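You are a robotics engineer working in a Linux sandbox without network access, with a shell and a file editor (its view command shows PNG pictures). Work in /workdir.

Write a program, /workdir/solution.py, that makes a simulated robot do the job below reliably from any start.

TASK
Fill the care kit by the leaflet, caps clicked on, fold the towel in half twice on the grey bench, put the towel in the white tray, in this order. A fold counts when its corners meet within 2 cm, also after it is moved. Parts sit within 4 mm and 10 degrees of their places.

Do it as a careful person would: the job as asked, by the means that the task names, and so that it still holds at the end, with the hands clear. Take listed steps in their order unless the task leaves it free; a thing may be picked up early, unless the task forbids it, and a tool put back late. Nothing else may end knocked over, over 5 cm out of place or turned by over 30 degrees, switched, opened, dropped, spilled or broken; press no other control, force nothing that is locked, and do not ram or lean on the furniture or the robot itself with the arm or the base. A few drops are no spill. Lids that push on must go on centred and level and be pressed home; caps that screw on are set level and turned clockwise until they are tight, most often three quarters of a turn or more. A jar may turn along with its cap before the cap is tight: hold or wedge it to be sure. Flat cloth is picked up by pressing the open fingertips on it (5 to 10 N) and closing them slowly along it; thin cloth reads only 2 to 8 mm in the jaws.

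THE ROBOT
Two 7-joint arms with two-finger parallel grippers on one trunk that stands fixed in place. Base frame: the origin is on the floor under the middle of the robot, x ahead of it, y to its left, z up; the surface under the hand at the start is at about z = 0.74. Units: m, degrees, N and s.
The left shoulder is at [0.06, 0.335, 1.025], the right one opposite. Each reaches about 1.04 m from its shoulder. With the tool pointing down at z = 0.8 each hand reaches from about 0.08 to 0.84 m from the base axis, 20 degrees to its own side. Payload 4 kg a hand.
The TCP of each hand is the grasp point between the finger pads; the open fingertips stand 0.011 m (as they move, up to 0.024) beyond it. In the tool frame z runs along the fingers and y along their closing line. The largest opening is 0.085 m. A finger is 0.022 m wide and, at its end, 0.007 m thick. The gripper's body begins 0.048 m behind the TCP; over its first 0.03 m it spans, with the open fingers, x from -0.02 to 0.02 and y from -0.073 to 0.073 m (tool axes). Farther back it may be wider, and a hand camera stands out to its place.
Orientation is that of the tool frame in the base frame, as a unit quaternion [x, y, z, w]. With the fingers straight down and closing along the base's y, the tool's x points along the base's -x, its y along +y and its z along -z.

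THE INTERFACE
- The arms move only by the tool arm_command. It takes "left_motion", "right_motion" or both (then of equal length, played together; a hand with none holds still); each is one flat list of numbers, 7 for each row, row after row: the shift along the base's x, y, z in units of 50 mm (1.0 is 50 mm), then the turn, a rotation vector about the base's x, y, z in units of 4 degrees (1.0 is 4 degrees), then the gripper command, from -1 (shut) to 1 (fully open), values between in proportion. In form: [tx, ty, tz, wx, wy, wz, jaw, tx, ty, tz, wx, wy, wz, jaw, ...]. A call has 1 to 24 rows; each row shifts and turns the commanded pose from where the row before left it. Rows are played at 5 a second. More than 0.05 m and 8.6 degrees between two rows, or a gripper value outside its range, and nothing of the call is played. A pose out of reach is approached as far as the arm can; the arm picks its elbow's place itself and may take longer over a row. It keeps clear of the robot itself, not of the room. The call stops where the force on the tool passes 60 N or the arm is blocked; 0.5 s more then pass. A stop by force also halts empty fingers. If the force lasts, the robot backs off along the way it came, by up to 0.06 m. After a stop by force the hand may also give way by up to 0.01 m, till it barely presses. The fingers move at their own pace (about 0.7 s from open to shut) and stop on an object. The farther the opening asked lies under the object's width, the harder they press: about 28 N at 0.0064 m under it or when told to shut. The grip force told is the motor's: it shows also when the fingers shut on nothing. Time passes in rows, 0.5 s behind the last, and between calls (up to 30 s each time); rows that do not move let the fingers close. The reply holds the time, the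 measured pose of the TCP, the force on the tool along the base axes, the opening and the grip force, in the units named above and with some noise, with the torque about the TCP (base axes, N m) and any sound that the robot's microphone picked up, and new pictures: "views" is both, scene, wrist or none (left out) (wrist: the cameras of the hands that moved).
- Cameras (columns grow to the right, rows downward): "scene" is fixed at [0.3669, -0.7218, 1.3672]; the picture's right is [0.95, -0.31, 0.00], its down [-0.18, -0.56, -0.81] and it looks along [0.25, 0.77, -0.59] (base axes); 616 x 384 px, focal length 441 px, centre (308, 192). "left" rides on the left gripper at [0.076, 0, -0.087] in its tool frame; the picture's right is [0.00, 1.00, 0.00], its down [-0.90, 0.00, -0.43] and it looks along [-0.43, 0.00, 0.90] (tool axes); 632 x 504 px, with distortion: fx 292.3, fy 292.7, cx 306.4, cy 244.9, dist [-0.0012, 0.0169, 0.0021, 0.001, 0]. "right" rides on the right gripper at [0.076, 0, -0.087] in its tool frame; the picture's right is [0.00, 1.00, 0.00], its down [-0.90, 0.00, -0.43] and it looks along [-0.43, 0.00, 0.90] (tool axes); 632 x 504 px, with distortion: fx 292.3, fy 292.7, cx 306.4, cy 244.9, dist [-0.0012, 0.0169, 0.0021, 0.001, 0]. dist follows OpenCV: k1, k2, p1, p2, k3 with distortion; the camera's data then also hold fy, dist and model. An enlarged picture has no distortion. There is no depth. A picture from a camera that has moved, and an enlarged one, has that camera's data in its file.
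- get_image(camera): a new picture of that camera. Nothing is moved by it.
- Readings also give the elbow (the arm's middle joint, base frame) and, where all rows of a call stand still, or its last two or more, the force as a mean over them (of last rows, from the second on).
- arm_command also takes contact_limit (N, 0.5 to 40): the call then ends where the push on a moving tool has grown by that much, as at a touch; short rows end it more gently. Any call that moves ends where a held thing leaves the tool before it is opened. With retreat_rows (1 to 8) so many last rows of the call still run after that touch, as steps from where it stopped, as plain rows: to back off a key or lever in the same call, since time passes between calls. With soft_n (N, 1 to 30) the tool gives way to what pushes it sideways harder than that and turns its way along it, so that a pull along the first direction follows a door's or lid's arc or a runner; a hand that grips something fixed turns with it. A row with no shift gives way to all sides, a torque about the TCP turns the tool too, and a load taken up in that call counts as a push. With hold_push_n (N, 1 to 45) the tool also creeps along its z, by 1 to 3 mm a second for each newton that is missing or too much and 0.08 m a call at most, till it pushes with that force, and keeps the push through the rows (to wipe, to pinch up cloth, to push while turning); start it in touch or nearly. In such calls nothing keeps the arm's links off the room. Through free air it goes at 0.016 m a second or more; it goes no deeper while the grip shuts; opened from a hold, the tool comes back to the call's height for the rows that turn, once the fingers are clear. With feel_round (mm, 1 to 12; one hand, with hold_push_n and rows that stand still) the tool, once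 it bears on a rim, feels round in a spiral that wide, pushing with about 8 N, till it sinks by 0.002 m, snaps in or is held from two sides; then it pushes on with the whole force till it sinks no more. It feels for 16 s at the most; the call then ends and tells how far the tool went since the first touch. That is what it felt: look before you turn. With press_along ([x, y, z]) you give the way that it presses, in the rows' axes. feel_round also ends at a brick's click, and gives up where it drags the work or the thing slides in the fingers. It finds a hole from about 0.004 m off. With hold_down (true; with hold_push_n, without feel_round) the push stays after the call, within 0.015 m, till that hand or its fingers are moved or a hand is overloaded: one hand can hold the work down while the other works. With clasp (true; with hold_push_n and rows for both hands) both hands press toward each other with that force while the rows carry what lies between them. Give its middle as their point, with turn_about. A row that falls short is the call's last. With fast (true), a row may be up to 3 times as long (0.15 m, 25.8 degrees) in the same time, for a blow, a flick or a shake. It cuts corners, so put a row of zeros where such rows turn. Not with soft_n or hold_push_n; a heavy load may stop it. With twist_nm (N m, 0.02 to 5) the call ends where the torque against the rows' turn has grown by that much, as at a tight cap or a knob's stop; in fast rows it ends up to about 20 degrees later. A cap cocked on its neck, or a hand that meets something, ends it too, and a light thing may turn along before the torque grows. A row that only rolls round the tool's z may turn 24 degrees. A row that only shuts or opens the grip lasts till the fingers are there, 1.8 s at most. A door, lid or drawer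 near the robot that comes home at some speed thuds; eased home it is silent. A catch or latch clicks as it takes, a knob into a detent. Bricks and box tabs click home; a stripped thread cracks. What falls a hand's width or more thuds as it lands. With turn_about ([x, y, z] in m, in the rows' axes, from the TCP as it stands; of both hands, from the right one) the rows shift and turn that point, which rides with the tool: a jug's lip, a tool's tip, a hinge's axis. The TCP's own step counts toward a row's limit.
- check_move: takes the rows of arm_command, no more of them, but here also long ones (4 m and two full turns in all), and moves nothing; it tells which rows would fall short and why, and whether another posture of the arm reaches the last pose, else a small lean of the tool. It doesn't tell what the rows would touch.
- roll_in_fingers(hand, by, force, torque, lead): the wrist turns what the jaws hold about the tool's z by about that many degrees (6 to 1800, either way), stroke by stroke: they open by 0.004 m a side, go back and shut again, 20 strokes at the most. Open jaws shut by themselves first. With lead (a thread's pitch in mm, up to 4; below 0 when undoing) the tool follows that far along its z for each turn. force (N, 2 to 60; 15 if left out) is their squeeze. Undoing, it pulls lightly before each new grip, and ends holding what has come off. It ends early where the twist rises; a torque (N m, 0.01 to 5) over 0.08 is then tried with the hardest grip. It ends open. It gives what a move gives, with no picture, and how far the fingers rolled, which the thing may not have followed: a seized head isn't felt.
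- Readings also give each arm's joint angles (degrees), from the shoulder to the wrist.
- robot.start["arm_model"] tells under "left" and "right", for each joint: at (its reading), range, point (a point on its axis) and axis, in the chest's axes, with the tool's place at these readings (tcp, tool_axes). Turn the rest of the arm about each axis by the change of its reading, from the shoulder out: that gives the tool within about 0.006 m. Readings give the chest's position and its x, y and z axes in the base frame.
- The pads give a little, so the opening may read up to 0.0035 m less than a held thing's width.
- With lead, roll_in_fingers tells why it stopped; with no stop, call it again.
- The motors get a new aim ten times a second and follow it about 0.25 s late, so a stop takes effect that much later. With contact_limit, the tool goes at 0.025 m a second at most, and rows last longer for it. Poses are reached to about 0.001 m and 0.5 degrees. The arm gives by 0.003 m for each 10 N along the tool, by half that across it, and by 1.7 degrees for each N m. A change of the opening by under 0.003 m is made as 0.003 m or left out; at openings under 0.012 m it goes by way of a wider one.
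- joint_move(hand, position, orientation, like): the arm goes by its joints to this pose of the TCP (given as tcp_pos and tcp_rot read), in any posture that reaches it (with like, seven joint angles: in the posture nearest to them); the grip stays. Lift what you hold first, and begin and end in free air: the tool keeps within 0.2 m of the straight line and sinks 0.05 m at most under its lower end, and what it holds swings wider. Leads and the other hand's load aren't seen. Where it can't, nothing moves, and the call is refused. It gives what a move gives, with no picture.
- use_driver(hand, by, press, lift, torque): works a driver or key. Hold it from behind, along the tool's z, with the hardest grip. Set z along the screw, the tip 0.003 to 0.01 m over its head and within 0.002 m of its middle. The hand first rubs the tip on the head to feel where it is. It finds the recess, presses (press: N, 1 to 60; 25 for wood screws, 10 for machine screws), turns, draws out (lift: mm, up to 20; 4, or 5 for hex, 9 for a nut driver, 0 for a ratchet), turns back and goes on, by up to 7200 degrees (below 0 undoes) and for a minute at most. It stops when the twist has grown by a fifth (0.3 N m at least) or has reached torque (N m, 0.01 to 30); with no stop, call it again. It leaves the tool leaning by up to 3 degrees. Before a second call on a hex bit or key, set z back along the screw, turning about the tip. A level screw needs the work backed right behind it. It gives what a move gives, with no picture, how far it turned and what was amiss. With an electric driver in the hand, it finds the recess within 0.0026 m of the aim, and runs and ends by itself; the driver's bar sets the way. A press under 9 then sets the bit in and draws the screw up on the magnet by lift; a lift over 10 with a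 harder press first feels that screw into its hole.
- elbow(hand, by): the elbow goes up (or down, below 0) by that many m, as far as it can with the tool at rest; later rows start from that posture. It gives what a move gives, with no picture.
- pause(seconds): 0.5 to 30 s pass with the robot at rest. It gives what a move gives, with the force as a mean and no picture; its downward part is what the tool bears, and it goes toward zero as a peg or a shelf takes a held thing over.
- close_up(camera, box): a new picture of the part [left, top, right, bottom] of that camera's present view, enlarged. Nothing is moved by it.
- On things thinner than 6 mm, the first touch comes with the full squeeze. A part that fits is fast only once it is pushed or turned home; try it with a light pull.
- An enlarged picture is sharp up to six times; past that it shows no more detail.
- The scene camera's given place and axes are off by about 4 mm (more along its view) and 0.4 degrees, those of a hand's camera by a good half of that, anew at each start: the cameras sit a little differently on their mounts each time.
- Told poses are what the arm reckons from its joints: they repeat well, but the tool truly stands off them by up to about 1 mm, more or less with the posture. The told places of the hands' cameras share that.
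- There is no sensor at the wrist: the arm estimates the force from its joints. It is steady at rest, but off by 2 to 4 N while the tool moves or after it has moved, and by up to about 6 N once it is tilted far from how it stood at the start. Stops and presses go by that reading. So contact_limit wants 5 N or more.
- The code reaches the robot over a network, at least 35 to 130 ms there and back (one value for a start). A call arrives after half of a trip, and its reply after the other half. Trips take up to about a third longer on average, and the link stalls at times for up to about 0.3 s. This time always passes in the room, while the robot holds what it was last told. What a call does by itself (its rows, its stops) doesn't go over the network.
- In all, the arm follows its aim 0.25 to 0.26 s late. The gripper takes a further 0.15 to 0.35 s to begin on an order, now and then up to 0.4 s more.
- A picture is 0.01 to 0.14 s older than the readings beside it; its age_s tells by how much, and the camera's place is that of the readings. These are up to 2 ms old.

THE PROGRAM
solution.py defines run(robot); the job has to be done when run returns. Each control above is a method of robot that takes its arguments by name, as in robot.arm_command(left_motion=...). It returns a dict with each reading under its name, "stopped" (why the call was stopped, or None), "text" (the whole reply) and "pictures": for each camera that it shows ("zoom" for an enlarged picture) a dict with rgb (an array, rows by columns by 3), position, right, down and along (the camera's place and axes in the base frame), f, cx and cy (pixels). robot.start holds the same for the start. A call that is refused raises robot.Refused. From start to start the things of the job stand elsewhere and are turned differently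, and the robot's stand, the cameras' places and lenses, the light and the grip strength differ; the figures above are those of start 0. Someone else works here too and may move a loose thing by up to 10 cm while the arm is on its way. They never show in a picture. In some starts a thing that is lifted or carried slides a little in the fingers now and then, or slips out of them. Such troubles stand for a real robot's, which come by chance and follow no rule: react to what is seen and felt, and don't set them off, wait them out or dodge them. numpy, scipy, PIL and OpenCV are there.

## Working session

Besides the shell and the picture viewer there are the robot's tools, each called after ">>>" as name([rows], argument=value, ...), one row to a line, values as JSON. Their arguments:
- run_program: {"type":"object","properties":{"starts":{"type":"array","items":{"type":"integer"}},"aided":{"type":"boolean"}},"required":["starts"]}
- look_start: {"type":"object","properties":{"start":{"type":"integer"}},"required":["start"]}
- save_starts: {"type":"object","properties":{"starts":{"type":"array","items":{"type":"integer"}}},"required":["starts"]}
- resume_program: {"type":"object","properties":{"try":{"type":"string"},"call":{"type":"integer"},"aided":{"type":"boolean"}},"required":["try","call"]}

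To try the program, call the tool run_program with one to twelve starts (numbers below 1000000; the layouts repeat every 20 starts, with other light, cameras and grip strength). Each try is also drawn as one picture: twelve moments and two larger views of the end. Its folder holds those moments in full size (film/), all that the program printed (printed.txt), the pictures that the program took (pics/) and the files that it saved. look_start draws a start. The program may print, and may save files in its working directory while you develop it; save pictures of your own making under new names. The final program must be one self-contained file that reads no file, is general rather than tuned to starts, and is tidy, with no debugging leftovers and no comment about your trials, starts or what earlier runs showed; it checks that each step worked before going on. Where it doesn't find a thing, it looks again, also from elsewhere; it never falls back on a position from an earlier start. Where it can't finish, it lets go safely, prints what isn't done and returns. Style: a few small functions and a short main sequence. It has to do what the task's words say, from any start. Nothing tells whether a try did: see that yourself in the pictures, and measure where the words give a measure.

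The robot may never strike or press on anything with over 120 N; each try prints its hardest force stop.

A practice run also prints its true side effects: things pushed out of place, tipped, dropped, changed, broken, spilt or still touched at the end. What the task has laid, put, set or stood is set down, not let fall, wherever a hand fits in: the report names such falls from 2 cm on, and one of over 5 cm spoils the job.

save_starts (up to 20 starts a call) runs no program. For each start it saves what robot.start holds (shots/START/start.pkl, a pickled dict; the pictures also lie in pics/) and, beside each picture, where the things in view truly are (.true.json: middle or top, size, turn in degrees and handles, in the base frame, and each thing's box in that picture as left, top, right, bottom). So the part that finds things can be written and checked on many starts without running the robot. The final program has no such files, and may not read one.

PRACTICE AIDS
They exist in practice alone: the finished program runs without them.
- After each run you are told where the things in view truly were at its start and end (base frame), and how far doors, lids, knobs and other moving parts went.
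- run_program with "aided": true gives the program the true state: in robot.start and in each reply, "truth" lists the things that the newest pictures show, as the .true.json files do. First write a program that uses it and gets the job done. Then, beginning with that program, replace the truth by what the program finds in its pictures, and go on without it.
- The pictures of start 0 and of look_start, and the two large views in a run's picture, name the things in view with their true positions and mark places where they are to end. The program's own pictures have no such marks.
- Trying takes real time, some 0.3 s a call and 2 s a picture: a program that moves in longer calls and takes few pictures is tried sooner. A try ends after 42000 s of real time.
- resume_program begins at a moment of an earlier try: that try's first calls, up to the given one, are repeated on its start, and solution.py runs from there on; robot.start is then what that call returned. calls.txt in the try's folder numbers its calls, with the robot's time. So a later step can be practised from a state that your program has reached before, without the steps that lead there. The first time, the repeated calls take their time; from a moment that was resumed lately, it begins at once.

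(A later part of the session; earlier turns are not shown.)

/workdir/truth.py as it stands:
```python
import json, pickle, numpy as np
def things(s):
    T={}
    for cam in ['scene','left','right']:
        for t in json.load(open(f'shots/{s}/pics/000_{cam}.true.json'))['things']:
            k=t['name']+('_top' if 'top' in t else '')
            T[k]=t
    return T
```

```bash
cd /workdir && cat src/b_kit.py
```

```text
# ---------------------------------------------------------------- the kit

FLOOR_Z = BENCH_Z + 0.004
RIM_Z = BENCH_Z + 0.022
TRAY_HALF = np.array([0.100, 0.155])
FOAM_EDGE = 0.0422
INSIDE = TRAY_HALF - 0.0025
HOLE_Z = FLOOR_Z + 0.002
POCKET = np.array([0.0, (FOAM_EDGE - INSIDE[1]) / 2])
CLEAR_Z = FLOOR_Z + 0.108
HOVER_Z = CLEAR_Z + 0.025
JAW_PLAY = 0.014
HUES = {"red": 2, "orange": 28, "yellow": 50, "green": 124, "blue": -141, "purple": -87}


class Part:
    """A round part. Its shape is a list of rings (height, radius, colour up to the next ring), in mm.
    It goes into the foam hole at hole, in the tray's frame, or onto the part named by onto."""

    def __init__(self, name, shape, grip, hole=None, onto=None, seat=0.0):
        self.name, self.onto = name, onto
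        self.rings = np.array([ring[:2] for ring in shape]) / 1000
        self.colours = [ring[2] for ring in shape]
        self.mark = next(colour for colour in self.colours if colour in HUES)
        self.height = self.rings[-1, 0]
        self.grip, self.seat = grip / 1000, seat / 1000
        self.width = 2 * self.radius(self.grip)
        self.hole = None if hole is None else np.array(hole) / 1000

    def radius(self, above):
        """The largest radius from a height upward."""
        z, r = self.rings.T
        return max(np.interp(above, z, r), r[z >= above].max(initial=0.0)) if above < self.height else 0.0


def cap_shape(radius, height, colour):
    return [(0, radius, colour), (height - 1.3, radius, colour), (height, radius - 1.3, colour)]


PARTS = [
    Part("mist bottle", [(0, 15, "white"), (20, 15, "blue"), (46, 15, "white"), (50, 15, "white"), (55, 9.3, "white"),
                         (63, 9, "white"), (64, 6, "white"), (74, 5.6, "white")], 27, hole=(-64, 124.2)),
    Part("blower", [(0, 17.5, "black"), (20, 17.5, "black"), (30, 20.7, "black"), (40, 21, "black"), (50, 18.5, "black"),
                    (58, 12.5, "black"), (63, 6, "red"), (92, 2, "red")], 30, hole=(0, 123.7)),
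    Part("dropper", [(0, 11.5, "white"), (20, 11.5, "green"), (38, 11.5, "white"), (40, 11.5, "white"), (44, 6.5, "white"),
                     (50, 6.3, "white"), (53, 3.2, "white"), (60, 1.7, "white")], 22, hole=(64, 123.8)),
    Part("swab tube", [(0, 13, "yellow"), (24, 13, "yellow"), (52, 13, "white"), (62, 13, "white")], 32, hole=(64, 70.3)),
    Part("brush", [(0, 10, "purple"), (34, 10, "purple"), (36, 7.7, "white"), (42.5, 7.5, "white"), (43, 5.7, "black"),
                   (51, 6.4, "black"), (58, 4.2, "black")], 21, hole=(0, 68.3)),
    Part("grease pot", [(0, 16, "white"), (16, 16, "orange"), (25, 16, "white"), (27, 16, "white"), (28, 13.5, "white"),
                        (34, 13.3, "white")], 19, hole=(-64, 70.4)),
    Part("purple cap", cap_shape(10, 26, "purple"), 8, onto="brush", seat=36),
    Part("orange lid", cap_shape(16.5, 11, "orange"), 2.5, onto="grease pot", seat=28),
    Part("green cap", cap_shape(9, 20, "green"), 5, onto="dropper", seat=44),
    Part("blue cap", cap_shape(12, 24, "blue"), 7, onto="mist bottle", seat=54),
]
PART = {part.name: part for part in PARTS}


def foam_template(yaw, cell):
    """The foam with its holes and a margin round it, as a plan."""
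    middle = (FOAM_EDGE + INSIDE[1]) / 2
    xy = to_frame(np.array([0.0, 0.0, yaw]), Plan((0, 0), 0.13, cell, 0.0).points)
    beyond = (np.abs(xy) - [INSIDE[0], INSIDE[1] - middle]).max(axis=-1)
    image = np.where(beyond < 0, 1.0, -1.0) * (beyond < 0.018)
    for part in PARTS:
        if part.hole is not None:
            image[np.linalg.norm(xy - part.hole + [0.0, middle], axis=-1) < part.rings[0, 1]] = 0.0
    return image.astype(np.float32), middle


def tray_edges(tray, camera):
    """The steps from dark to light at the rim and the foam."""
    xs, ys = np.linspace(-0.085, 0.085, 30), np.linspace(-0.14, 0.14, 50)
    foam_z = FLOOR_Z if to_frame(tray, camera)[1] < FOAM_EDGE else RIM_Z
    return ([(side * INSIDE[0], y, RIM_Z, side, 0) for side in (-1, 1) for y in ys]
            + [(x, side * INSIDE[1], RIM_Z, 0, side) for side in (-1, 1) for x in xs]
            + [(x, FOAM_EDGE, foam_z, 0, -1) for x in xs])


def find_tray(picture):
    """The tray's (x, y, yaw) from its foam and rim, or None."""
    plan = Plan((0.55, -0.2), 0.7, 0.004, RIM_Z)
    rgb = balanced(picture, blur=1.5)
    foam = (np.abs(np.log(rgb[..., 2] / rgb[..., 0]) - 0.17) < 0.13) & (np.abs(rgb[..., 1] - 0.48) < 0.27)
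    foam = plan.draw(picture, foam.astype(np.float32) - 0.4) * in_view(picture, project(picture, plan.points))
    guesses = []
    for yaw in range(0, 180, 4):
        template, middle = foam_template(yaw, plan.cell)
        fit = cv2.matchTemplate(foam, template / np.abs(template).sum(), cv2.TM_CCORR)
        index = np.array(np.unravel_index(fit.argmax(), fit.shape)) + len(template) // 2
        guesses += [(fit.max(), (*plan.place(index) - middle * heading(y + 90), y)) for y in (yaw, yaw + 180)]
    fits = [fit_edges(tray_edges, [picture], np.array(tray), np.zeros(6), 0.012) for _, tray in sorted(guesses)[-4:]]
    tray, _, share = max(fits, key=lambda fit: fit[2])
    return tray if share > 0.6 else None


def colour_maps(picture):
    """For each colour's name, how much each pixel looks like it, from 0 to 1."""
    rgb = np.log(balanced(picture, blur=0.6))
    warm, lime = rgb[..., 0] - rgb[..., 1:].mean(axis=-1), 0.866 * (rgb[..., 1] - rgb[..., 2])
    hue = np.degrees(np.arctan2(lime, warm))
    vivid = np.clip((np.hypot(warm, lime) - 0.15) / 0.1, 0, 1)
    dark = np.clip((-0.75 - rgb.max(axis=-1)) / 0.3, 0, 1)
    maps = {name: vivid * np.exp(-(wrap(hue - own) / 18) ** 4) for name, own in HUES.items()}
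    return dict(maps, black=dark, white=(1 - vivid) * (1 - dark))


def likeness(part, picture, feet):
    """For each foot place, how well the part's colours fit there (up to 1), and whether it is in view."""
    if "maps" not in picture:
        picture["maps"] = colour_maps(picture)
    maps = picture["maps"]
    sight = picture["position"] - feet - part.height / 2 * UP
    sight /= np.linalg.norm(sight, axis=1, keepdims=True)
    facing = np.arctan2(sight[:, 1], sight[:, 0])[:, None]

    def seen(colour, z, r, angles):
        turn = facing + np.radians(angles)
        points = feet[:, None] + np.stack([r * np.cos(turn), r * np.sin(turn), np.full(turn.shape, z)], axis=-1)
        return sample(maps[colour], project(picture, points)).mean(axis=1)

    sums = {colour: np.zeros((2, len(feet))) for colour in part.colours}
    rings = np.vstack([part.rings, [part.height, 0.0]])
    for colour, low, high in zip(part.colours, rings, rings[1:]):
        area = np.maximum((high - low)[0] * np.linalg.norm(sight[:, :2], axis=1) - (high - low)[1] * sight[:, 2], 0.0)
        for share in (0.25, 0.75):
            sums[colour] += [area * seen(colour, *(low + share * (high - low)), [-50, -20, 20, 50]), area]
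    score = np.prod([(0.1 + 0.9 * total / (area + 1e-5)) ** (0.5 if colour == "white" else 1)
                     for colour, (total, area) in sums.items()], axis=0)
    z = part.rings[part.colours.index(part.mark), 0]
    around = seen(part.mark, z, part.radius(z) + 0.005, [-90, -45, 0, 45, 90]) * 0.7
    around += seen(part.mark, part.height, part.radius(z) + 0.005, [-135, 135, 180]) * 0.3
    return score * (1 - around), in_view(picture, project(picture, feet + part.height / 2 * UP))


def edge_field(image, soft):
    """Edges as vectors of doubled direction, so that their polarity does not count."""
    image = cv2.GaussianBlur(image.astype(np.float32), (0, 0), 1.5)
    gy, gx = np.gradient(image, axis=(0, 1))
    field = np.stack([(gx * gx - gy * gy).sum(axis=-1), (2 * gx * gy).sum(axis=-1)], axis=-1)
    size = np.sqrt(np.linalg.norm(field, axis=-1, keepdims=True))
    return field / (size * (size + soft) + 1e-9)


def fit_part(part, picture, foot, axes=((1, 0, 0), (0, 1, 0)), reach=0.006):
    """The foot's place, shifted along two axes till the part's outline lies on the picture's edges,
    and how strong those edges are (up to 1)."""
    turn = np.radians(np.arange(0, 360, 7.5))
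    hidden = RIM_Z - HOLE_Z if foot[2] == HOLE_Z else 0.0
    rings = np.array([at_height(r * np.stack([np.cos(turn), np.sin(turn)], axis=1), max(z, hidden)) for z, r in part.rings])
    middle = part.height * 0.6 * UP
    pixel = np.linalg.norm(foot + middle - picture["position"]) / picture["f"] / 3
    for margin in (int(reach / pixel), 5):
        circles = project(picture, foot + rings)
        corner = np.floor(circles.min(axis=(0, 1))) - 4
        size = np.minimum(3 * (np.ceil(circles.max(axis=(0, 1))) + 4 - corner), 900).astype(int)
        drawing = np.zeros((size[1], size[0], 8), np.float32)
        for k, colour in enumerate(part.colours):
            hull = cv2.convexHull(np.round(((circles[k:k + 2].reshape(-1, 2) - corner) * 3 - 0.5) * 16).astype(np.int32))
            drawing[cv2.fillConvexPoly(np.zeros(size[::-1], np.uint8), hull, 1, shift=4) > 0] = np.eye(8)[part.colours.index(colour)]
        template = edge_field(drawing, 1.0)
        grid = (np.moveaxis(np.indices(size + 2 * margin), 0, -1).transpose(1, 0, 2) - margin + 0.5) / 3 + corner
        fit = cv2.matchTemplate(edge_field(sample(np.sqrt(picture["rgb"].astype(np.float32)), grid), 0.25), template, cv2.TM_CCORR)
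        peak = np.array(np.unravel_index(fit.argmax(), fit.shape))
        near = np.linalg.norm(np.moveaxis(np.indices(fit.shape), 0, -1) - peak, axis=-1) < 4
        shift = (np.array(ndimage.center_of_mass(near * np.maximum(fit - 0.85 * fit.max(), 1e-9)))[::-1] - margin) / 3
        slopes = (project(picture, foot + middle + 0.001 * np.array(axes)) - project(picture, foot + middle)) / 0.001
        foot = foot + np.linalg.solve(slopes.T, shift) @ np.array(axes)
    return foot, fit.max() / np.linalg.norm(template, axis=-1).sum()


def find_part(part, pictures, tray, others):
    """Where the part stands in or round the tray, clear of the other parts' feet, or None."""
    feet = Plan(tray[:2], 0.29, 0.003, BENCH_Z).points.reshape(-1, 3)
    within = to_frame(tray, feet)
    feet[:, 2] = np.select([(np.abs(within) > TRAY_HALF).any(axis=1), within[:, 1] < FOAM_EDGE], [BENCH_Z, FLOOR_Z], RIM_Z)
    if part.hole is not None:
        feet[np.linalg.norm(within - part.hole, axis=1) < 0.004, 2] = HOLE_Z
    for foot in others:
        feet = feet[np.linalg.norm(feet[:, :2] - foot[:2], axis=1) > part.width / 2 + 0.008]
    scores, seen = np.transpose([np.hstack([likeness(part, picture, some) for some in np.array_split(feet, 3)])
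                                 for picture in pictures], (1, 0, 2))
    score = np.sort(scores * seen, axis=0)[-2:].mean(axis=0)
    found = []
    for _ in range(3):
        k = score.argmax()
        fits = [fit_part(part, picture, feet[k]) for picture, visible in zip(pictures, seen[:, k]) if visible]
        if fits:
            foot, edges = max(fits, key=lambda fit: fit[1])
            found.append((score[k] * edges ** 2, foot))
        score[np.linalg.norm(feet - feet[k], axis=1) < 0.015] = 0.0
    worth, foot = max(found, key=lambda f: f[0], default=(0.0, None))
    print("  found", part.name, [round(float(f[0]), 3) for f in found])
    return foot if worth > 0.03 else None


def see_part(part, picture, foot, **options):
    """The foot's exact place if the part stands about there, else None."""
    foot, edges = fit_part(part, picture, foot, **options)
    like, visible = likeness(part, picture, foot[None])
    print("  see", part.name, round(float(edges), 2), round(float(like[0]), 2))
    return foot if edges > 0.25 and like[0] > 0.15 else None


def grip_pose(part, foot, yaw, tilt):
    """The pose that grips a standing part, with the hand tilted toward its camera by tilt degrees."""
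    p = pose(foot, yaw, tilt * heading(yaw), part.width + JAW_PLAY)
    low_corner = 0.011 * abs(np.sin(np.radians(tilt)))
    return changed(p, (part.grip + low_corner) * UP - finger_length(part.width) * rotation(p).apply(UP))


def hand_gaps(xy, grip, opening, posts):
    """For each box of a hand turned as in grip: how far above the fingertips it begins, and its level
    distance to each post (x, y, top, radius) when the fingertips stand at xy."""
    half, axes = opening / 2, np.array([-heading(grip[3]), heading(grip[3] + 90)])
    slope = np.sin(np.radians(-grip[4:6] @ axes[0]))
    d = (posts[:, :2] - xy[..., None, :2]) @ axes.T
    for rise, out, *size in ((0.0, 0.0, 0.011, half + 0.008), (0.022, 0.0, 0.014, half + 0.018), (0.036, 0.0, 0.02, half + 0.031),
                             (0.06, 0.0, 0.02, 0.068), (0.078, 0.0, 0.05, 0.068), (0.078, 0.06, 0.05, 0.068)):
        beyond = np.abs(d - [out + (rise + 0.01) * slope, 0.0]) - size
        yield rise - out * slope - (size[0] - 0.011) * abs(slope), np.linalg.norm(np.maximum(beyond, 0.0), axis=-1) - posts[:, 3]


def low_route(part, hand, grip, source, target, posts):
    """Places for a held part's foot that lead from over source, where the hand's pose is grip,
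    to over target as low as the posts allow."""
    plan = Plan((source + target) / 2, np.linalg.norm(source - target) / 2 + 0.03, 0.005, source[2])
    reach = np.linalg.norm(plan.points[..., None, :2] - posts[:, :2], axis=-1) - posts[:, 3] - part.radius(0.0)
    needed = np.max([np.where(gap < 0.009, posts[:, 2] - rise - part.grip, RIM_Z).max(axis=-1, initial=RIM_Z)
                     for rise, gap in [(-part.grip, reach), *hand_gaps(plan.points, grip, part.width, posts)]], axis=0) + 0.01
    length = stretch(hand, grip, at_height(plan.points, needed) - source)
    awkward = (length < ARM_FOLDED) | (length > ARM_REACH)
    corners = plan.points[::2, ::2].reshape(-1, 3)[:, :2]
    heights, costs = [], 0.0
    for end in (source, target):
        cells = tuple(np.moveaxis(np.round(plan.index(np.linspace(end[:2], corners, 50))).astype(int), -1, 0))
        heights.append(needed[cells].max(axis=0))
        costs += (np.linalg.norm(corners - end[:2], axis=1) + 0.02) * (heights[-1] - FLOOR_Z) + awkward[cells].sum(axis=0)
    k = np.argmin(costs)
    return [at_height(xy, z[k]) for xy, z in zip((source, corners[k], corners[k], target), np.repeat(heights, 2, axis=0))]


class Kit:
    """Fills the kit with the right hand."""

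    def __init__(self, arms):
        self.arms, self.hand = arms, "right"
        self.tray = None
        self.loose = {}
        self.placed = {}
        self.grip, self.offset = None, np.zeros(3)
        self.skews = itertools.cycle([0, 20, -20])

    def go(self, *poses, **options):
        return self.arms.go(self.hand, *[within_reach(self.hand, p) for p in poses], **options)

    def look(self, *poses, **options):
        """Move, and return the hand's picture from there."""
        self.go(*poses, rest=1, views="wrist", **options)
        return self.arms.seen(self.hand)

    def rise(self, z):
        here = self.arms.pose[self.hand]
        if here[2] < z - 0.01:
            self.go(changed(here, z=min(here[2] + 0.04, z)), changed(here, z=z), step=0.03)

    def views_round(self, tray, distance):
        """Pictures of a place from three sides, then of both ends of the tray from low down."""
        hand, opening = self.hand, self.arms.pose[self.hand][6]
        yaws = easy_yaw(hand, tray) + np.array([-95, 0, 95]) + next(self.skews)
        if self.arms.pose[hand][3] > yaws[1]:
            yaws = yaws[::-1]
        poses = [view_pose(hand, at_height(from_frame(tray, [0.0, y]), RIM_Z), distance, yaw, lean, 16, opening)
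                 for yaw, y, lean in zip(yaws, (0.0, -0.04, 0.0), (-10, -4, -10))]
        poses += [pose(at_height(from_frame(tray, [0.0, y]), HOVER_Z + distance - 0.3), yaw, opening=opening)
                  for yaw, y in ((yaws[2], -0.1), (yaws[2], 0.1), (yaws[1], 0.1))]
        self.rise(CLEAR_Z + 0.1)
        for p in poses:
            self.look(p, step=0.05)
            yield self.arms.reply["pictures"][hand]

    def survey_tray(self):
        """Find the tray, and measure it and the camera's mounting in pictures from all round it."""
        pictures = list(self.arms.reply.get("pictures", {}).values())[::-1]
        searches = [np.array([x, y, 0.0]) for x, y in ((0.5, -0.3), (0.45, 0.0), (0.45, -0.55))]
        for _ in range(6):
            found = next((tray for tray in map(find_tray, pictures) if tray is not None), None)
            guess = self.tray if found is None else found
            if guess is None and not searches:
                break
            pictures = list(self.views_round(searches.pop(0), 0.42) if guess is None else self.views_round(guess, 0.32))
            self.tray = None
            if guess is not None:
                tray, mount, share = fit_edges(tray_edges, pictures, guess, self.arms.mount[self.hand], 0.012)
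                print("survey", tray.round(4).tolist(), (mount * 1000).round(1), round(share, 2))
                if share > 0.7:
                    self.tray, self.arms.mount[self.hand] = tray, mount
                    return [remounted(picture, mount) for picture in pictures]
        raise Failed("the tray was not found")

    def survey(self):
        """Find the tray and every part that is not yet in its place."""
        pictures = self.survey_tray()
        self.loose = {}
        for part in sorted(PARTS, key=lambda p: (p.name != "orange lid", p.onto is not None)):
            if part.name not in self.placed:
                foot = find_part(part, pictures, self.tray, self.feet().values())
                if foot is not None:
                    self.loose[part.name] = foot

    def feet(self):
        return dict(self.loose, **{name: at_height(from_frame(self.tray, p), p[2]) for name, p in self.placed.items()})

    def place_of(self, part):
        if part.onto:
            return self.feet()[part.onto] + part.seat * UP
        return at_height(from_frame(self.tray, part.hole), HOLE_Z)

    def follow_tray(self, picture):
        """Measure the tray anew. False if it is no longer where it was."""
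        tray, _, share = fit_edges(tray_edges, [picture], self.tray, np.zeros(6), 0.005)
        print("  tray", ((tray - self.tray) * [1000, 1000, 1]).round(1), round(share, 2))
        if share > 0.5:
            self.tray = tray
        return share > 0.5

    def locate_tray(self):
        """Where the tray stands now. The hand comes back to where it waits."""
        waiting = self.arms.pose[self.hand]
        view = view_pose(self.hand, at_height(self.tray, RIM_Z), 0.36, easy_yaw(self.hand, self.tray), -4, 16)
        if not self.follow_tray(self.look(view, step=0.05)):
            self.survey_tray()
            self.rise(waiting[2])
        self.go(waiting, step=0.05)
        return self.tray

    def posts(self, *without):
        """The parts as upright posts: x, y, top and radius."""
        return np.array([(*foot[:2], foot[2] + z, PART[name].radius(z - 0.005))
                         for name, foot in self.feet().items() if name not in without
                         for z in np.arange(PART[name].height, 0.0, -0.005)]).reshape(-1, 4)

    def choose_grip(self, part, source, target):
        """The yaw and tilt that reach both places and keep the hand clearest of the walls and the other parts."""
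        wall = [(x, y) for x in np.linspace(-1, 1, 41) for y in (-1, 1, FOAM_EDGE / INSIDE[1])]
        wall += [(x, y) for x in (-1, 1) for y in np.linspace(-1, 1, 61)]
        posts = np.vstack([self.posts(part.name, part.onto), [(*xy, RIM_Z - 0.003, 0.0) for xy in from_frame(self.tray, wall * INSIDE)]])
        way = np.linspace(0.0, target - source, 6)
        way = np.vstack([way, way + 0.08 * UP])
        choices = []
        for yaw in easy_yaw(self.hand, source) + np.arange(-120, 121, 4.0):
            for tilt in sorted(range(-21, 22, 3), key=abs):
                grip = grip_pose(part, source, yaw, tilt)
                length = stretch(self.hand, grip, way)
                strain = max(ARM_FOLDED + 0.006 - length.min(), length.max() + 0.004 - ARM_REACH, 0.0)
                if strain == 0.0:
                    break
            gap = min(gap[posts[:, 2] > foot[2] + part.grip + rise - 0.003].min(initial=0.012)
                      for foot in (source, target) for rise, gap in hand_gaps(foot, grip, grip[6], posts))
            choices.append((gap - 10 * strain - 3e-4 * abs(tilt) - 1e-5 * abs(yaw - self.arms.pose[self.hand][3]), yaw, tilt))
        print("  grip", np.round(max(choices), 4).tolist())
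        return max(choices)[1:]

    def holds(self, part):
        return abs(self.arms.width(self.hand) - part.width) < 0.004

    def holding(self, foot):
        """The pose that has the held part's foot at a place."""
        return np.r_[foot - rotation(self.grip).apply(self.offset), self.grip[3:]]

    def pick(self, part):
        """Look at the part from above and again between the fingers, then grip it. Returns its place."""
        foot = self.loose[part.name]
        turn = self.choose_grip(part, foot, self.place_of(part))
        self.rise(HOVER_Z)
        foot = see_part(part, self.look(changed(grip_pose(part, foot, *turn), z=HOVER_Z), step=0.05), foot)
        if foot is None:
            return None
        grip = grip_pose(part, foot, *turn)
        self.go(changed(grip, 0.05 * UP), step=0.03)
        picture = self.look(grip, step=0.01, contact_limit=10)
        foot = None if self.arms.reply["stopped"] else see_part(part, picture, foot, reach=0.004)
        if foot is None:
            return None
        self.grip = changed(grip, opening=part.width - 0.007)
        self.go(self.grip)
        self.offset = rotation(grip).inv().apply(foot - self.arms.position(self.hand)) * [1, 0, 1]
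        return foot if self.holds(part) else None

    def carry(self, part, source, target):
        """Take the held part from over one place to over another. Returns the picture from there."""
        route = low_route(part, self.hand, self.holding(source), source, target, self.posts(part.name))
        print("  route", [round(float(p[2] - FLOOR_Z), 3) for p in route[1:3]])
        return self.look(*map(self.holding, route), step=0.02)

    def aim(self, part, picture):
        """Where the held part's foot has to go, by the picture from just over its place; None if
        the part is askew in the fingers or the place is not there."""
        turn = rotation(self.arms.pose[self.hand])
        held = self.arms.position(self.hand) + turn.apply(self.offset)
        seen = see_part(part, picture, held, axes=(turn.apply([0, 1, 0]), UP), reach=0.01)
        if seen is None or not self.follow_tray(picture):
            return None
        target = self.place_of(part)
        if part.onto:
            base = see_part(PART[part.onto], picture, self.feet()[part.onto], reach=0.003)
            target = target if base is None else base + part.seat * UP
        print("  aim", (turn.inv().apply([seen - held, target - self.place_of(part)]) * 1000).round(1).tolist())
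        self.note(part, target - seen)
        return target - (seen - held) * [1, 1, seen[2] < held[2] - 0.003]

    def note(self, part, shift):
        pass

    def lower(self, goal, force, step=0.004):
        """Go down to a touch. Returns how far above the goal that was."""
        self.go(changed(goal, -0.006 * UP), step=step, contact_limit=force)
        return self.arms.position(self.hand)[2] - goal[2]

    def snapped(self):
        return "snap" in self.arms.reply["text"]

    def put(self, part, target):
        """Lower the held part into its hole or onto its neck. Returns whether it went home."""
        goal = self.holding(target)
        self.go(changed(goal, z=self.arms.pose[self.hand][2]))
        above = self.lower(goal, 7)
        print("  above", round(above, 4))
        if above > 0.006:
            self.go(self.arms.pose[self.hand], rest=2, hold_push_n=8, feel_round=4, press_along=[0.0, 0.0, -1.0])
            self.arms.sync(self.hand)
            print("  felt")
        if part.onto and not self.snapped():
            self.lower(changed(self.arms.pose[self.hand], z=goal[2] - 0.008), 15, 0.002)
        return self.snapped() or not part.onto

    def release(self, part):
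        """Let go and go up. Returns the picture from there."""
        self.go(changed(self.arms.pose[self.hand], opening=part.width + JAW_PLAY))
        here = self.arms.pose[self.hand]
        return self.look(changed(here, 0.04 * UP), changed(here, z=HOVER_Z), step=0.03)

    def press(self, part):
        """Press a cap home with the shut fingertips. Returns whether it clicked."""
        top = within_reach(self.hand, pose(self.place_of(part) + (part.height + finger_length(0.0)) * UP, self.grip[3], opening=0.0))
        top[:2] -= finger_length(0.0) * rotation(top).apply(UP)[:2]
        self.go(changed(top, z=HOVER_Z), rest=1)
        self.go(changed(top, 0.015 * UP), step=0.02)
        for force in (30, 40):
            self.lower(changed(top, -0.025 * UP), force, 0.003)
            if self.snapped():
                break
        clicked = self.snapped()
        self.rise(HOVER_Z)
        return clicked

    def fit(self, part):
        """One try at bringing a part to its place, checked by eye."""
        source = self.pick(part)
        if source is None:
            self.release(part)
            return False
        picture = self.carry(part, source, self.place_of(part))
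        target = self.aim(part, picture) if self.holds(part) else None
        if target is None:
            if self.holds(part):
                self.carry(part, self.place_of(part), source)
                self.lower(self.holding(source), 7)
            self.release(part)
            return False
        del self.loose[part.name]
        home = self.put(part, target)
        picture = self.release(part)
        self.follow_tray(picture)
        foot = see_part(part, picture, self.place_of(part))
        if foot is None or np.linalg.norm(foot - self.place_of(part)) > 0.004 or not (home or self.press(part)):
            return False
        self.placed[part.name] = np.r_[to_frame(self.tray, foot), foot[2]]
        return True

    def fill(self):
        self.survey()
        for part in PARTS:
            for _ in range(4):
                print(part.name)
                if part.name in self.loose and self.fit(part):
                    break
                self.survey()
            else:
                raise Failed(f"the {part.name} is not in its place")
```

```bash
cd /workdir && cat dev.py; cat smoke_towel.py; cat build.sh
```

```text
import time, json, glob, os, sys, numpy as np, cv2
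T0=time.time()
LOG=open('log.txt','a') if 'runs/' in os.getcwd() else sys.stdout
def log(*a):
    print(*a,file=LOG,flush=True)
def truth(r,name,key='centre'):
    for x in r.get('truth') or []:
        if x['name']==name and key in x: return x
def note(self,tag):
    r=self.arms.reply; t=truth(r,'towel')
    log(f"{tag:10s} t{r['t']:.1f} real{time.time()-T0:.0f} stop={str(r['stopped'])[:40]}",*[f"|{h[0]} {np.round(r[h+'_tcp_pos'],3).tolist()} F{r[h+'_force']} w{r[h+'_gripper_width']*1000:.1f}" for h in('left','right')])
    if t: log('     ',(np.array(t['own_corners'])*1000-[0,0,740]).round().astype(int).tolist(),t['lies_open'],t['top_z'])
def loadpic(f):
    d=json.load(open(f[:-4]+'.json')); d={k:(np.array(v) if isinstance(v,list) else v) for k,v in d.items()}
    d['rgb']=cv2.imread(f)[:,:,::-1].copy(); return d
def start_no():
    return int(os.getcwd().split('start')[-1])
BENCH={0:(.748,-.236),1:(.648,-.286),2:(.698,-.336),3:(.748,-.336),4:(.698,-.286),5:(.598,-.336),6:(.748,-.186),7:(.798,-.386),8:(.598,-.336),9:(.748,-.236),10:(.598,-.386),11:(.598,-.386),12:(.598,-.336),13:(.698,-.336),14:(.698,-.286),15:(.648,-.336),16:(.748,-.336),17:(.748,-.236),18:(.648,-.186),19:(.648,-.286)}
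def install(sol):
    sol.print=log
    if hasattr(sol,'Towel'): sol.Towel.note=note
    if hasattr(sol,'Kit'): sol.Kit.note=kitnote
    play=sol.Arms.play
    def p(self,paths,**o):
        why=play(self,paths,**o)
        if why and 'as was asked' not in why:
            log('!!',why,{h:np.round(v[-1],3).tolist() for h,v in paths.items()}); (lambda *a: None)('!!',[l for l in self.reply['text'].split('\n') if not any(k in l for k in('chest','torque','elbow:','grip','tcp_rot'))])
        return why
    sol.Arms.play=p
def watch(robot,arms):
    """log every call with a sound, and things that moved while not held (aided only)"""
    TR={t['name']:t for t in robot.start.get('truth') or [] if 'centre' in t}; HELD={}
    cmd=robot.arm_command; JL=open('joints.jsonl','a')
    def arm_command(**k):
        r=cmd(**k)
        JL.write(json.dumps({'t':r['t'],'stop':r['stopped'],'opt':{a:b for a,b in k.items() if 'motion' not in a},'rows':max(len(v) for a,v in k.items() if 'motion' in a)//7,**{h:{'p':r[h+'_tcp_pos'],'q':r[h+'_tcp_rot'],'j':r[h+'_joint angles'],'e':r[h+'_elbow'],'f':r[h+'_force'],'w':r[h+'_gripper_width']} for h in('left','right') if h+'_motion' in k},'text':r['text'].split('\n')[:2]})+'\n'); JL.flush()
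        snd=[l for l in r['text'].split('\n') if 'heard' in l]
        if snd: log('   ',snd,r['t'])
        for t in r.get('truth') or []:
            if 'centre' not in t or t['name']=='towel': continue
            old=TR.get(t['name']); TR[t['name']]=t; n=t['name']
            rel=np.subtract(t['centre'],r['right_tcp_pos'])
            if np.linalg.norm(rel[:2])<0.012 and r['right_grip_force']>8: TR[n]=None
            elif old and np.linalg.norm(np.subtract(old['centre'],t['centre']))>0.003: log('  MOVED',n,old['centre'],t['centre'],old['yaw'],t['yaw'],t['tilt'],'t',r['t'],'tcp',r['right_tcp_pos'])
        return r
    robot.arm_command=arm_command

def kitnote(self,part,shift):
    import kd,sol
    r=self.arms.reply; a=truth(r,kd.NAMES[part.name])
    if not a: return
    if part.onto: b=np.array(truth(r,kd.NAMES[part.onto])['centre'][:2])
    else: return log('  true tilt',a['tilt'])
    R=sol.rotation(self.arms.pose['right']).inv()
    log('  aimerr',(R.apply(sol.at_height(shift[:2]-(b-a['centre'][:2]),0.))*1000).round(1)[:2].tolist(),a['tilt'])

PICS={}
def count_pics(robot):
    """keep the newest truth, so that pictures can be paired with it"""
    for name in('arm_command','get_image','close_up'):
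        def wrap(f):
            def g(**k):
                r=f(**k)
                if r.get('pictures'): PICS.update(r['pictures']); PICS['truth']=truth(r,'towel') or PICS.get('truth')
                return r
            return g
        setattr(robot,name,wrap(getattr(robot,name)))
def snap(arms,tag,hand,corner,out):
    import pickle
    n=len(glob.glob('snap_*.pkl'))
    pickle.dump(dict(tag=tag,hand=hand,corner=corner,out=out,wide=PICS[hand],zoom=PICS['zoom'],truth=truth(arms.reply,'towel')),open(f'snap_{n:02d}.pkl','wb'))
import sys; sys.path.insert(0,'/workdir'); import os, importlib, builtins
import numpy as np, fake, sol, dev
os.environ['SMOKE']='1'; ex=importlib.import_module(sys.argv[1])
from sol import *
from truth import things
play=Arms.play; worst=[]
def body(q):
    w=q[6]/2; pts=[]
    for z,x,y in((finger_length(q[6]),0.011,w+0.007),(0.0,0.011,w+0.009),(-0.02,0.014,w+0.02),(-0.035,0.018,w+0.03),(-0.05,0.02,max(w+0.03,0.05)),(-0.075,0.02,0.065),(-0.1,0.038,0.06)):
        pts+=[(a*x,b*y,z) for a in(-1,0,1) for b in(-1,1)]+([(a*x,0,z) for a in(-1,1)] if z<-0.04 else [(a*x,b*w,z) for a in(-1,1) for b in(-1,1)])
    for z in np.arange(-0.12,-0.36,-0.03): pts+=[(0.046*np.cos(a),0.046*np.sin(a),z) for a in np.arange(0,6.28,0.6)]
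    pts+=[(x,y,z) for x in(0.06,0.095) for y in(-0.025,0,0.025) for z in(-0.08,-0.12)]
    return q[:3]+rotation(q).apply(pts)
gaps={}; lows={}
def p(self,paths,**o):
    for k in range(len(next(iter(paths.values())))):
        a,b=[body(paths[h][k] if h in paths else self.pose[h]) for h in HANDS]
        d=np.linalg.norm(a[:,None]-b,axis=-1).min()
        if d<0.04 and not o.get('contact_limit'): gaps[TAG[0]]=min(gaps.get(TAG[0],1),round(float(d),3))
        bx,by=dev.BENCH[dev.start_no()%20]
        for h,c in(('l',a),('r',b)):
            c=c[(c[:,0]>bx-0.396)&(c[:,1]<by+0.6425)]
            if len(c) and c[:,2].min()<0.742: lows[TAG[0]+h]=min(lows.get(TAG[0]+h,1),round(float(c[:,2].min())-0.74,3))
    if o.get('contact_limit')==5: paths={h:v[:1] for h,v in paths.items()}
    for h,v in paths.items():
        for q in v:
            L=stretch(h,q)
            if stretch(h,q,-UPPER_ARM*UP)<0.33 and np.linalg.norm(q[4:6])>40: worst.append((TAG[0]+'^',h,round(float(stretch(h,q,-UPPER_ARM*UP)),3)))
            if L<0.255 or L>0.722: worst.append((TAG[0],h,round(float(L),3)))
    return play(self,paths,**o)
Arms.play=p; TAG=['']
sol.lowest_point=lambda p,w,place,r:project(p,place)
def rect(lo,hi):
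    lo,hi=np.array(lo),np.array(hi); plan=Plan((lo+hi)/2,0.3,0.001,0.74); return outline(plan,((plan.points[...,:2]>lo)&(plan.points[...,:2]<hi)).all(axis=-1).astype(float))
def shape(self,picture,centre,half):
    import inspect
    fn=[f.function for f in inspect.stack()[1:5]]; x=self.spot[0]-0.136; y=self.spot[1]
    if 'locate' in fn:
        self.k=getattr(self,'k',0)+1
        return rect(self.spot-[0.1,0.12],self.spot+[0.1,0.12]) if self.k==1 else rect((x,y-0.148),(x+0.28,y+0.148))
    if 'check_stowed' in fn: return rect(np.array(centre[:2])-0.07,np.array(centre[:2])+0.07)
    if 'pulls' in fn and '<genexpr>' not in fn:
        x0=max(0.31,self.front+0.05,x)
        return rect((x0,self.left-0.27),(x0+0.15,self.left+0.027))
    x=max(0.31,self.front+0.05,x)
    if '<genexpr>' in fn:
        c=np.array([x,self.left+0.037]); plan=Plan(c,0.3,0.001,0.74); q=to_frame(np.r_[c,-98.],plan.points)
        return outline(plan,((q>0)&(q<0.148)).all(axis=-1).astype(float))
    if 'check_folded' in fn: return rect((x,self.left-0.265),(x+0.148,self.left-0.117))
    if 'second_fold' in fn: return rect((x,y-0.148),(x+0.148,y+0.148)) if ('look' in fn or centre[1]>y) else rect((x,self.left-0.265),(x+0.148,self.left+0.027))
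    return rect((x,y-0.148),(x+0.28,y+0.148))
Towel.shape=shape
for k in THICKNESS: THICKNESS[k]=(0,1)
real_note=Towel.note
def nt(self,tag,value=None):
    TAG[0]=tag
    if os.getcwd().endswith('start0'): real_note(self,tag,value)
Towel.note=nt
def bench(self):
    bx,by=dev.BENCH[dev.start_no()%20]; self.front,self.left=bx-0.396,by+0.6425
    self.spot=np.array([np.clip(0.36,self.front+0.035,self.front+0.085)+TOWEL_SIDE/2,self.left-0.17])
ex.real_survey=bench
def fill(self): self.tray=TRAY
if not os.environ.get('NOKIT'): Kit.fill=fill
Kit.follow_tray=lambda s,p:True
for n in map(int,sys.argv[2:]):
    os.chdir('/workdir'); T=things(n); tr=T['white tray']
    for yaw in (tr['yaw'],tr['yaw']+180):
        f=np.r_[tr['centre'][:2],yaw]
        if to_frame(f,T['blue mist cap']['centre'])[1]<0: TRAY=f
    os.makedirs(f'/tmp/fake_start{n}',exist_ok=True); os.chdir(f'/tmp/fake_start{n}')
    f=fake.Fake(n); dev.LOG=open('log.txt','w'); worst.clear(); gaps.clear(); lows.clear()
    ex.run(f)
    w={}
    for tag,h,L in worst: w.setdefault((tag,h),[]).append(L)
    builtins.print(n,f.n,round(f.r['t']),{k:(min(v),max(v)) for k,v in w.items()},'GAPS',gaps,'LOW',lows,TAG)
#!/bin/sh
cd /workdir; cat src/[a-z]_*.py > sol.py
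```

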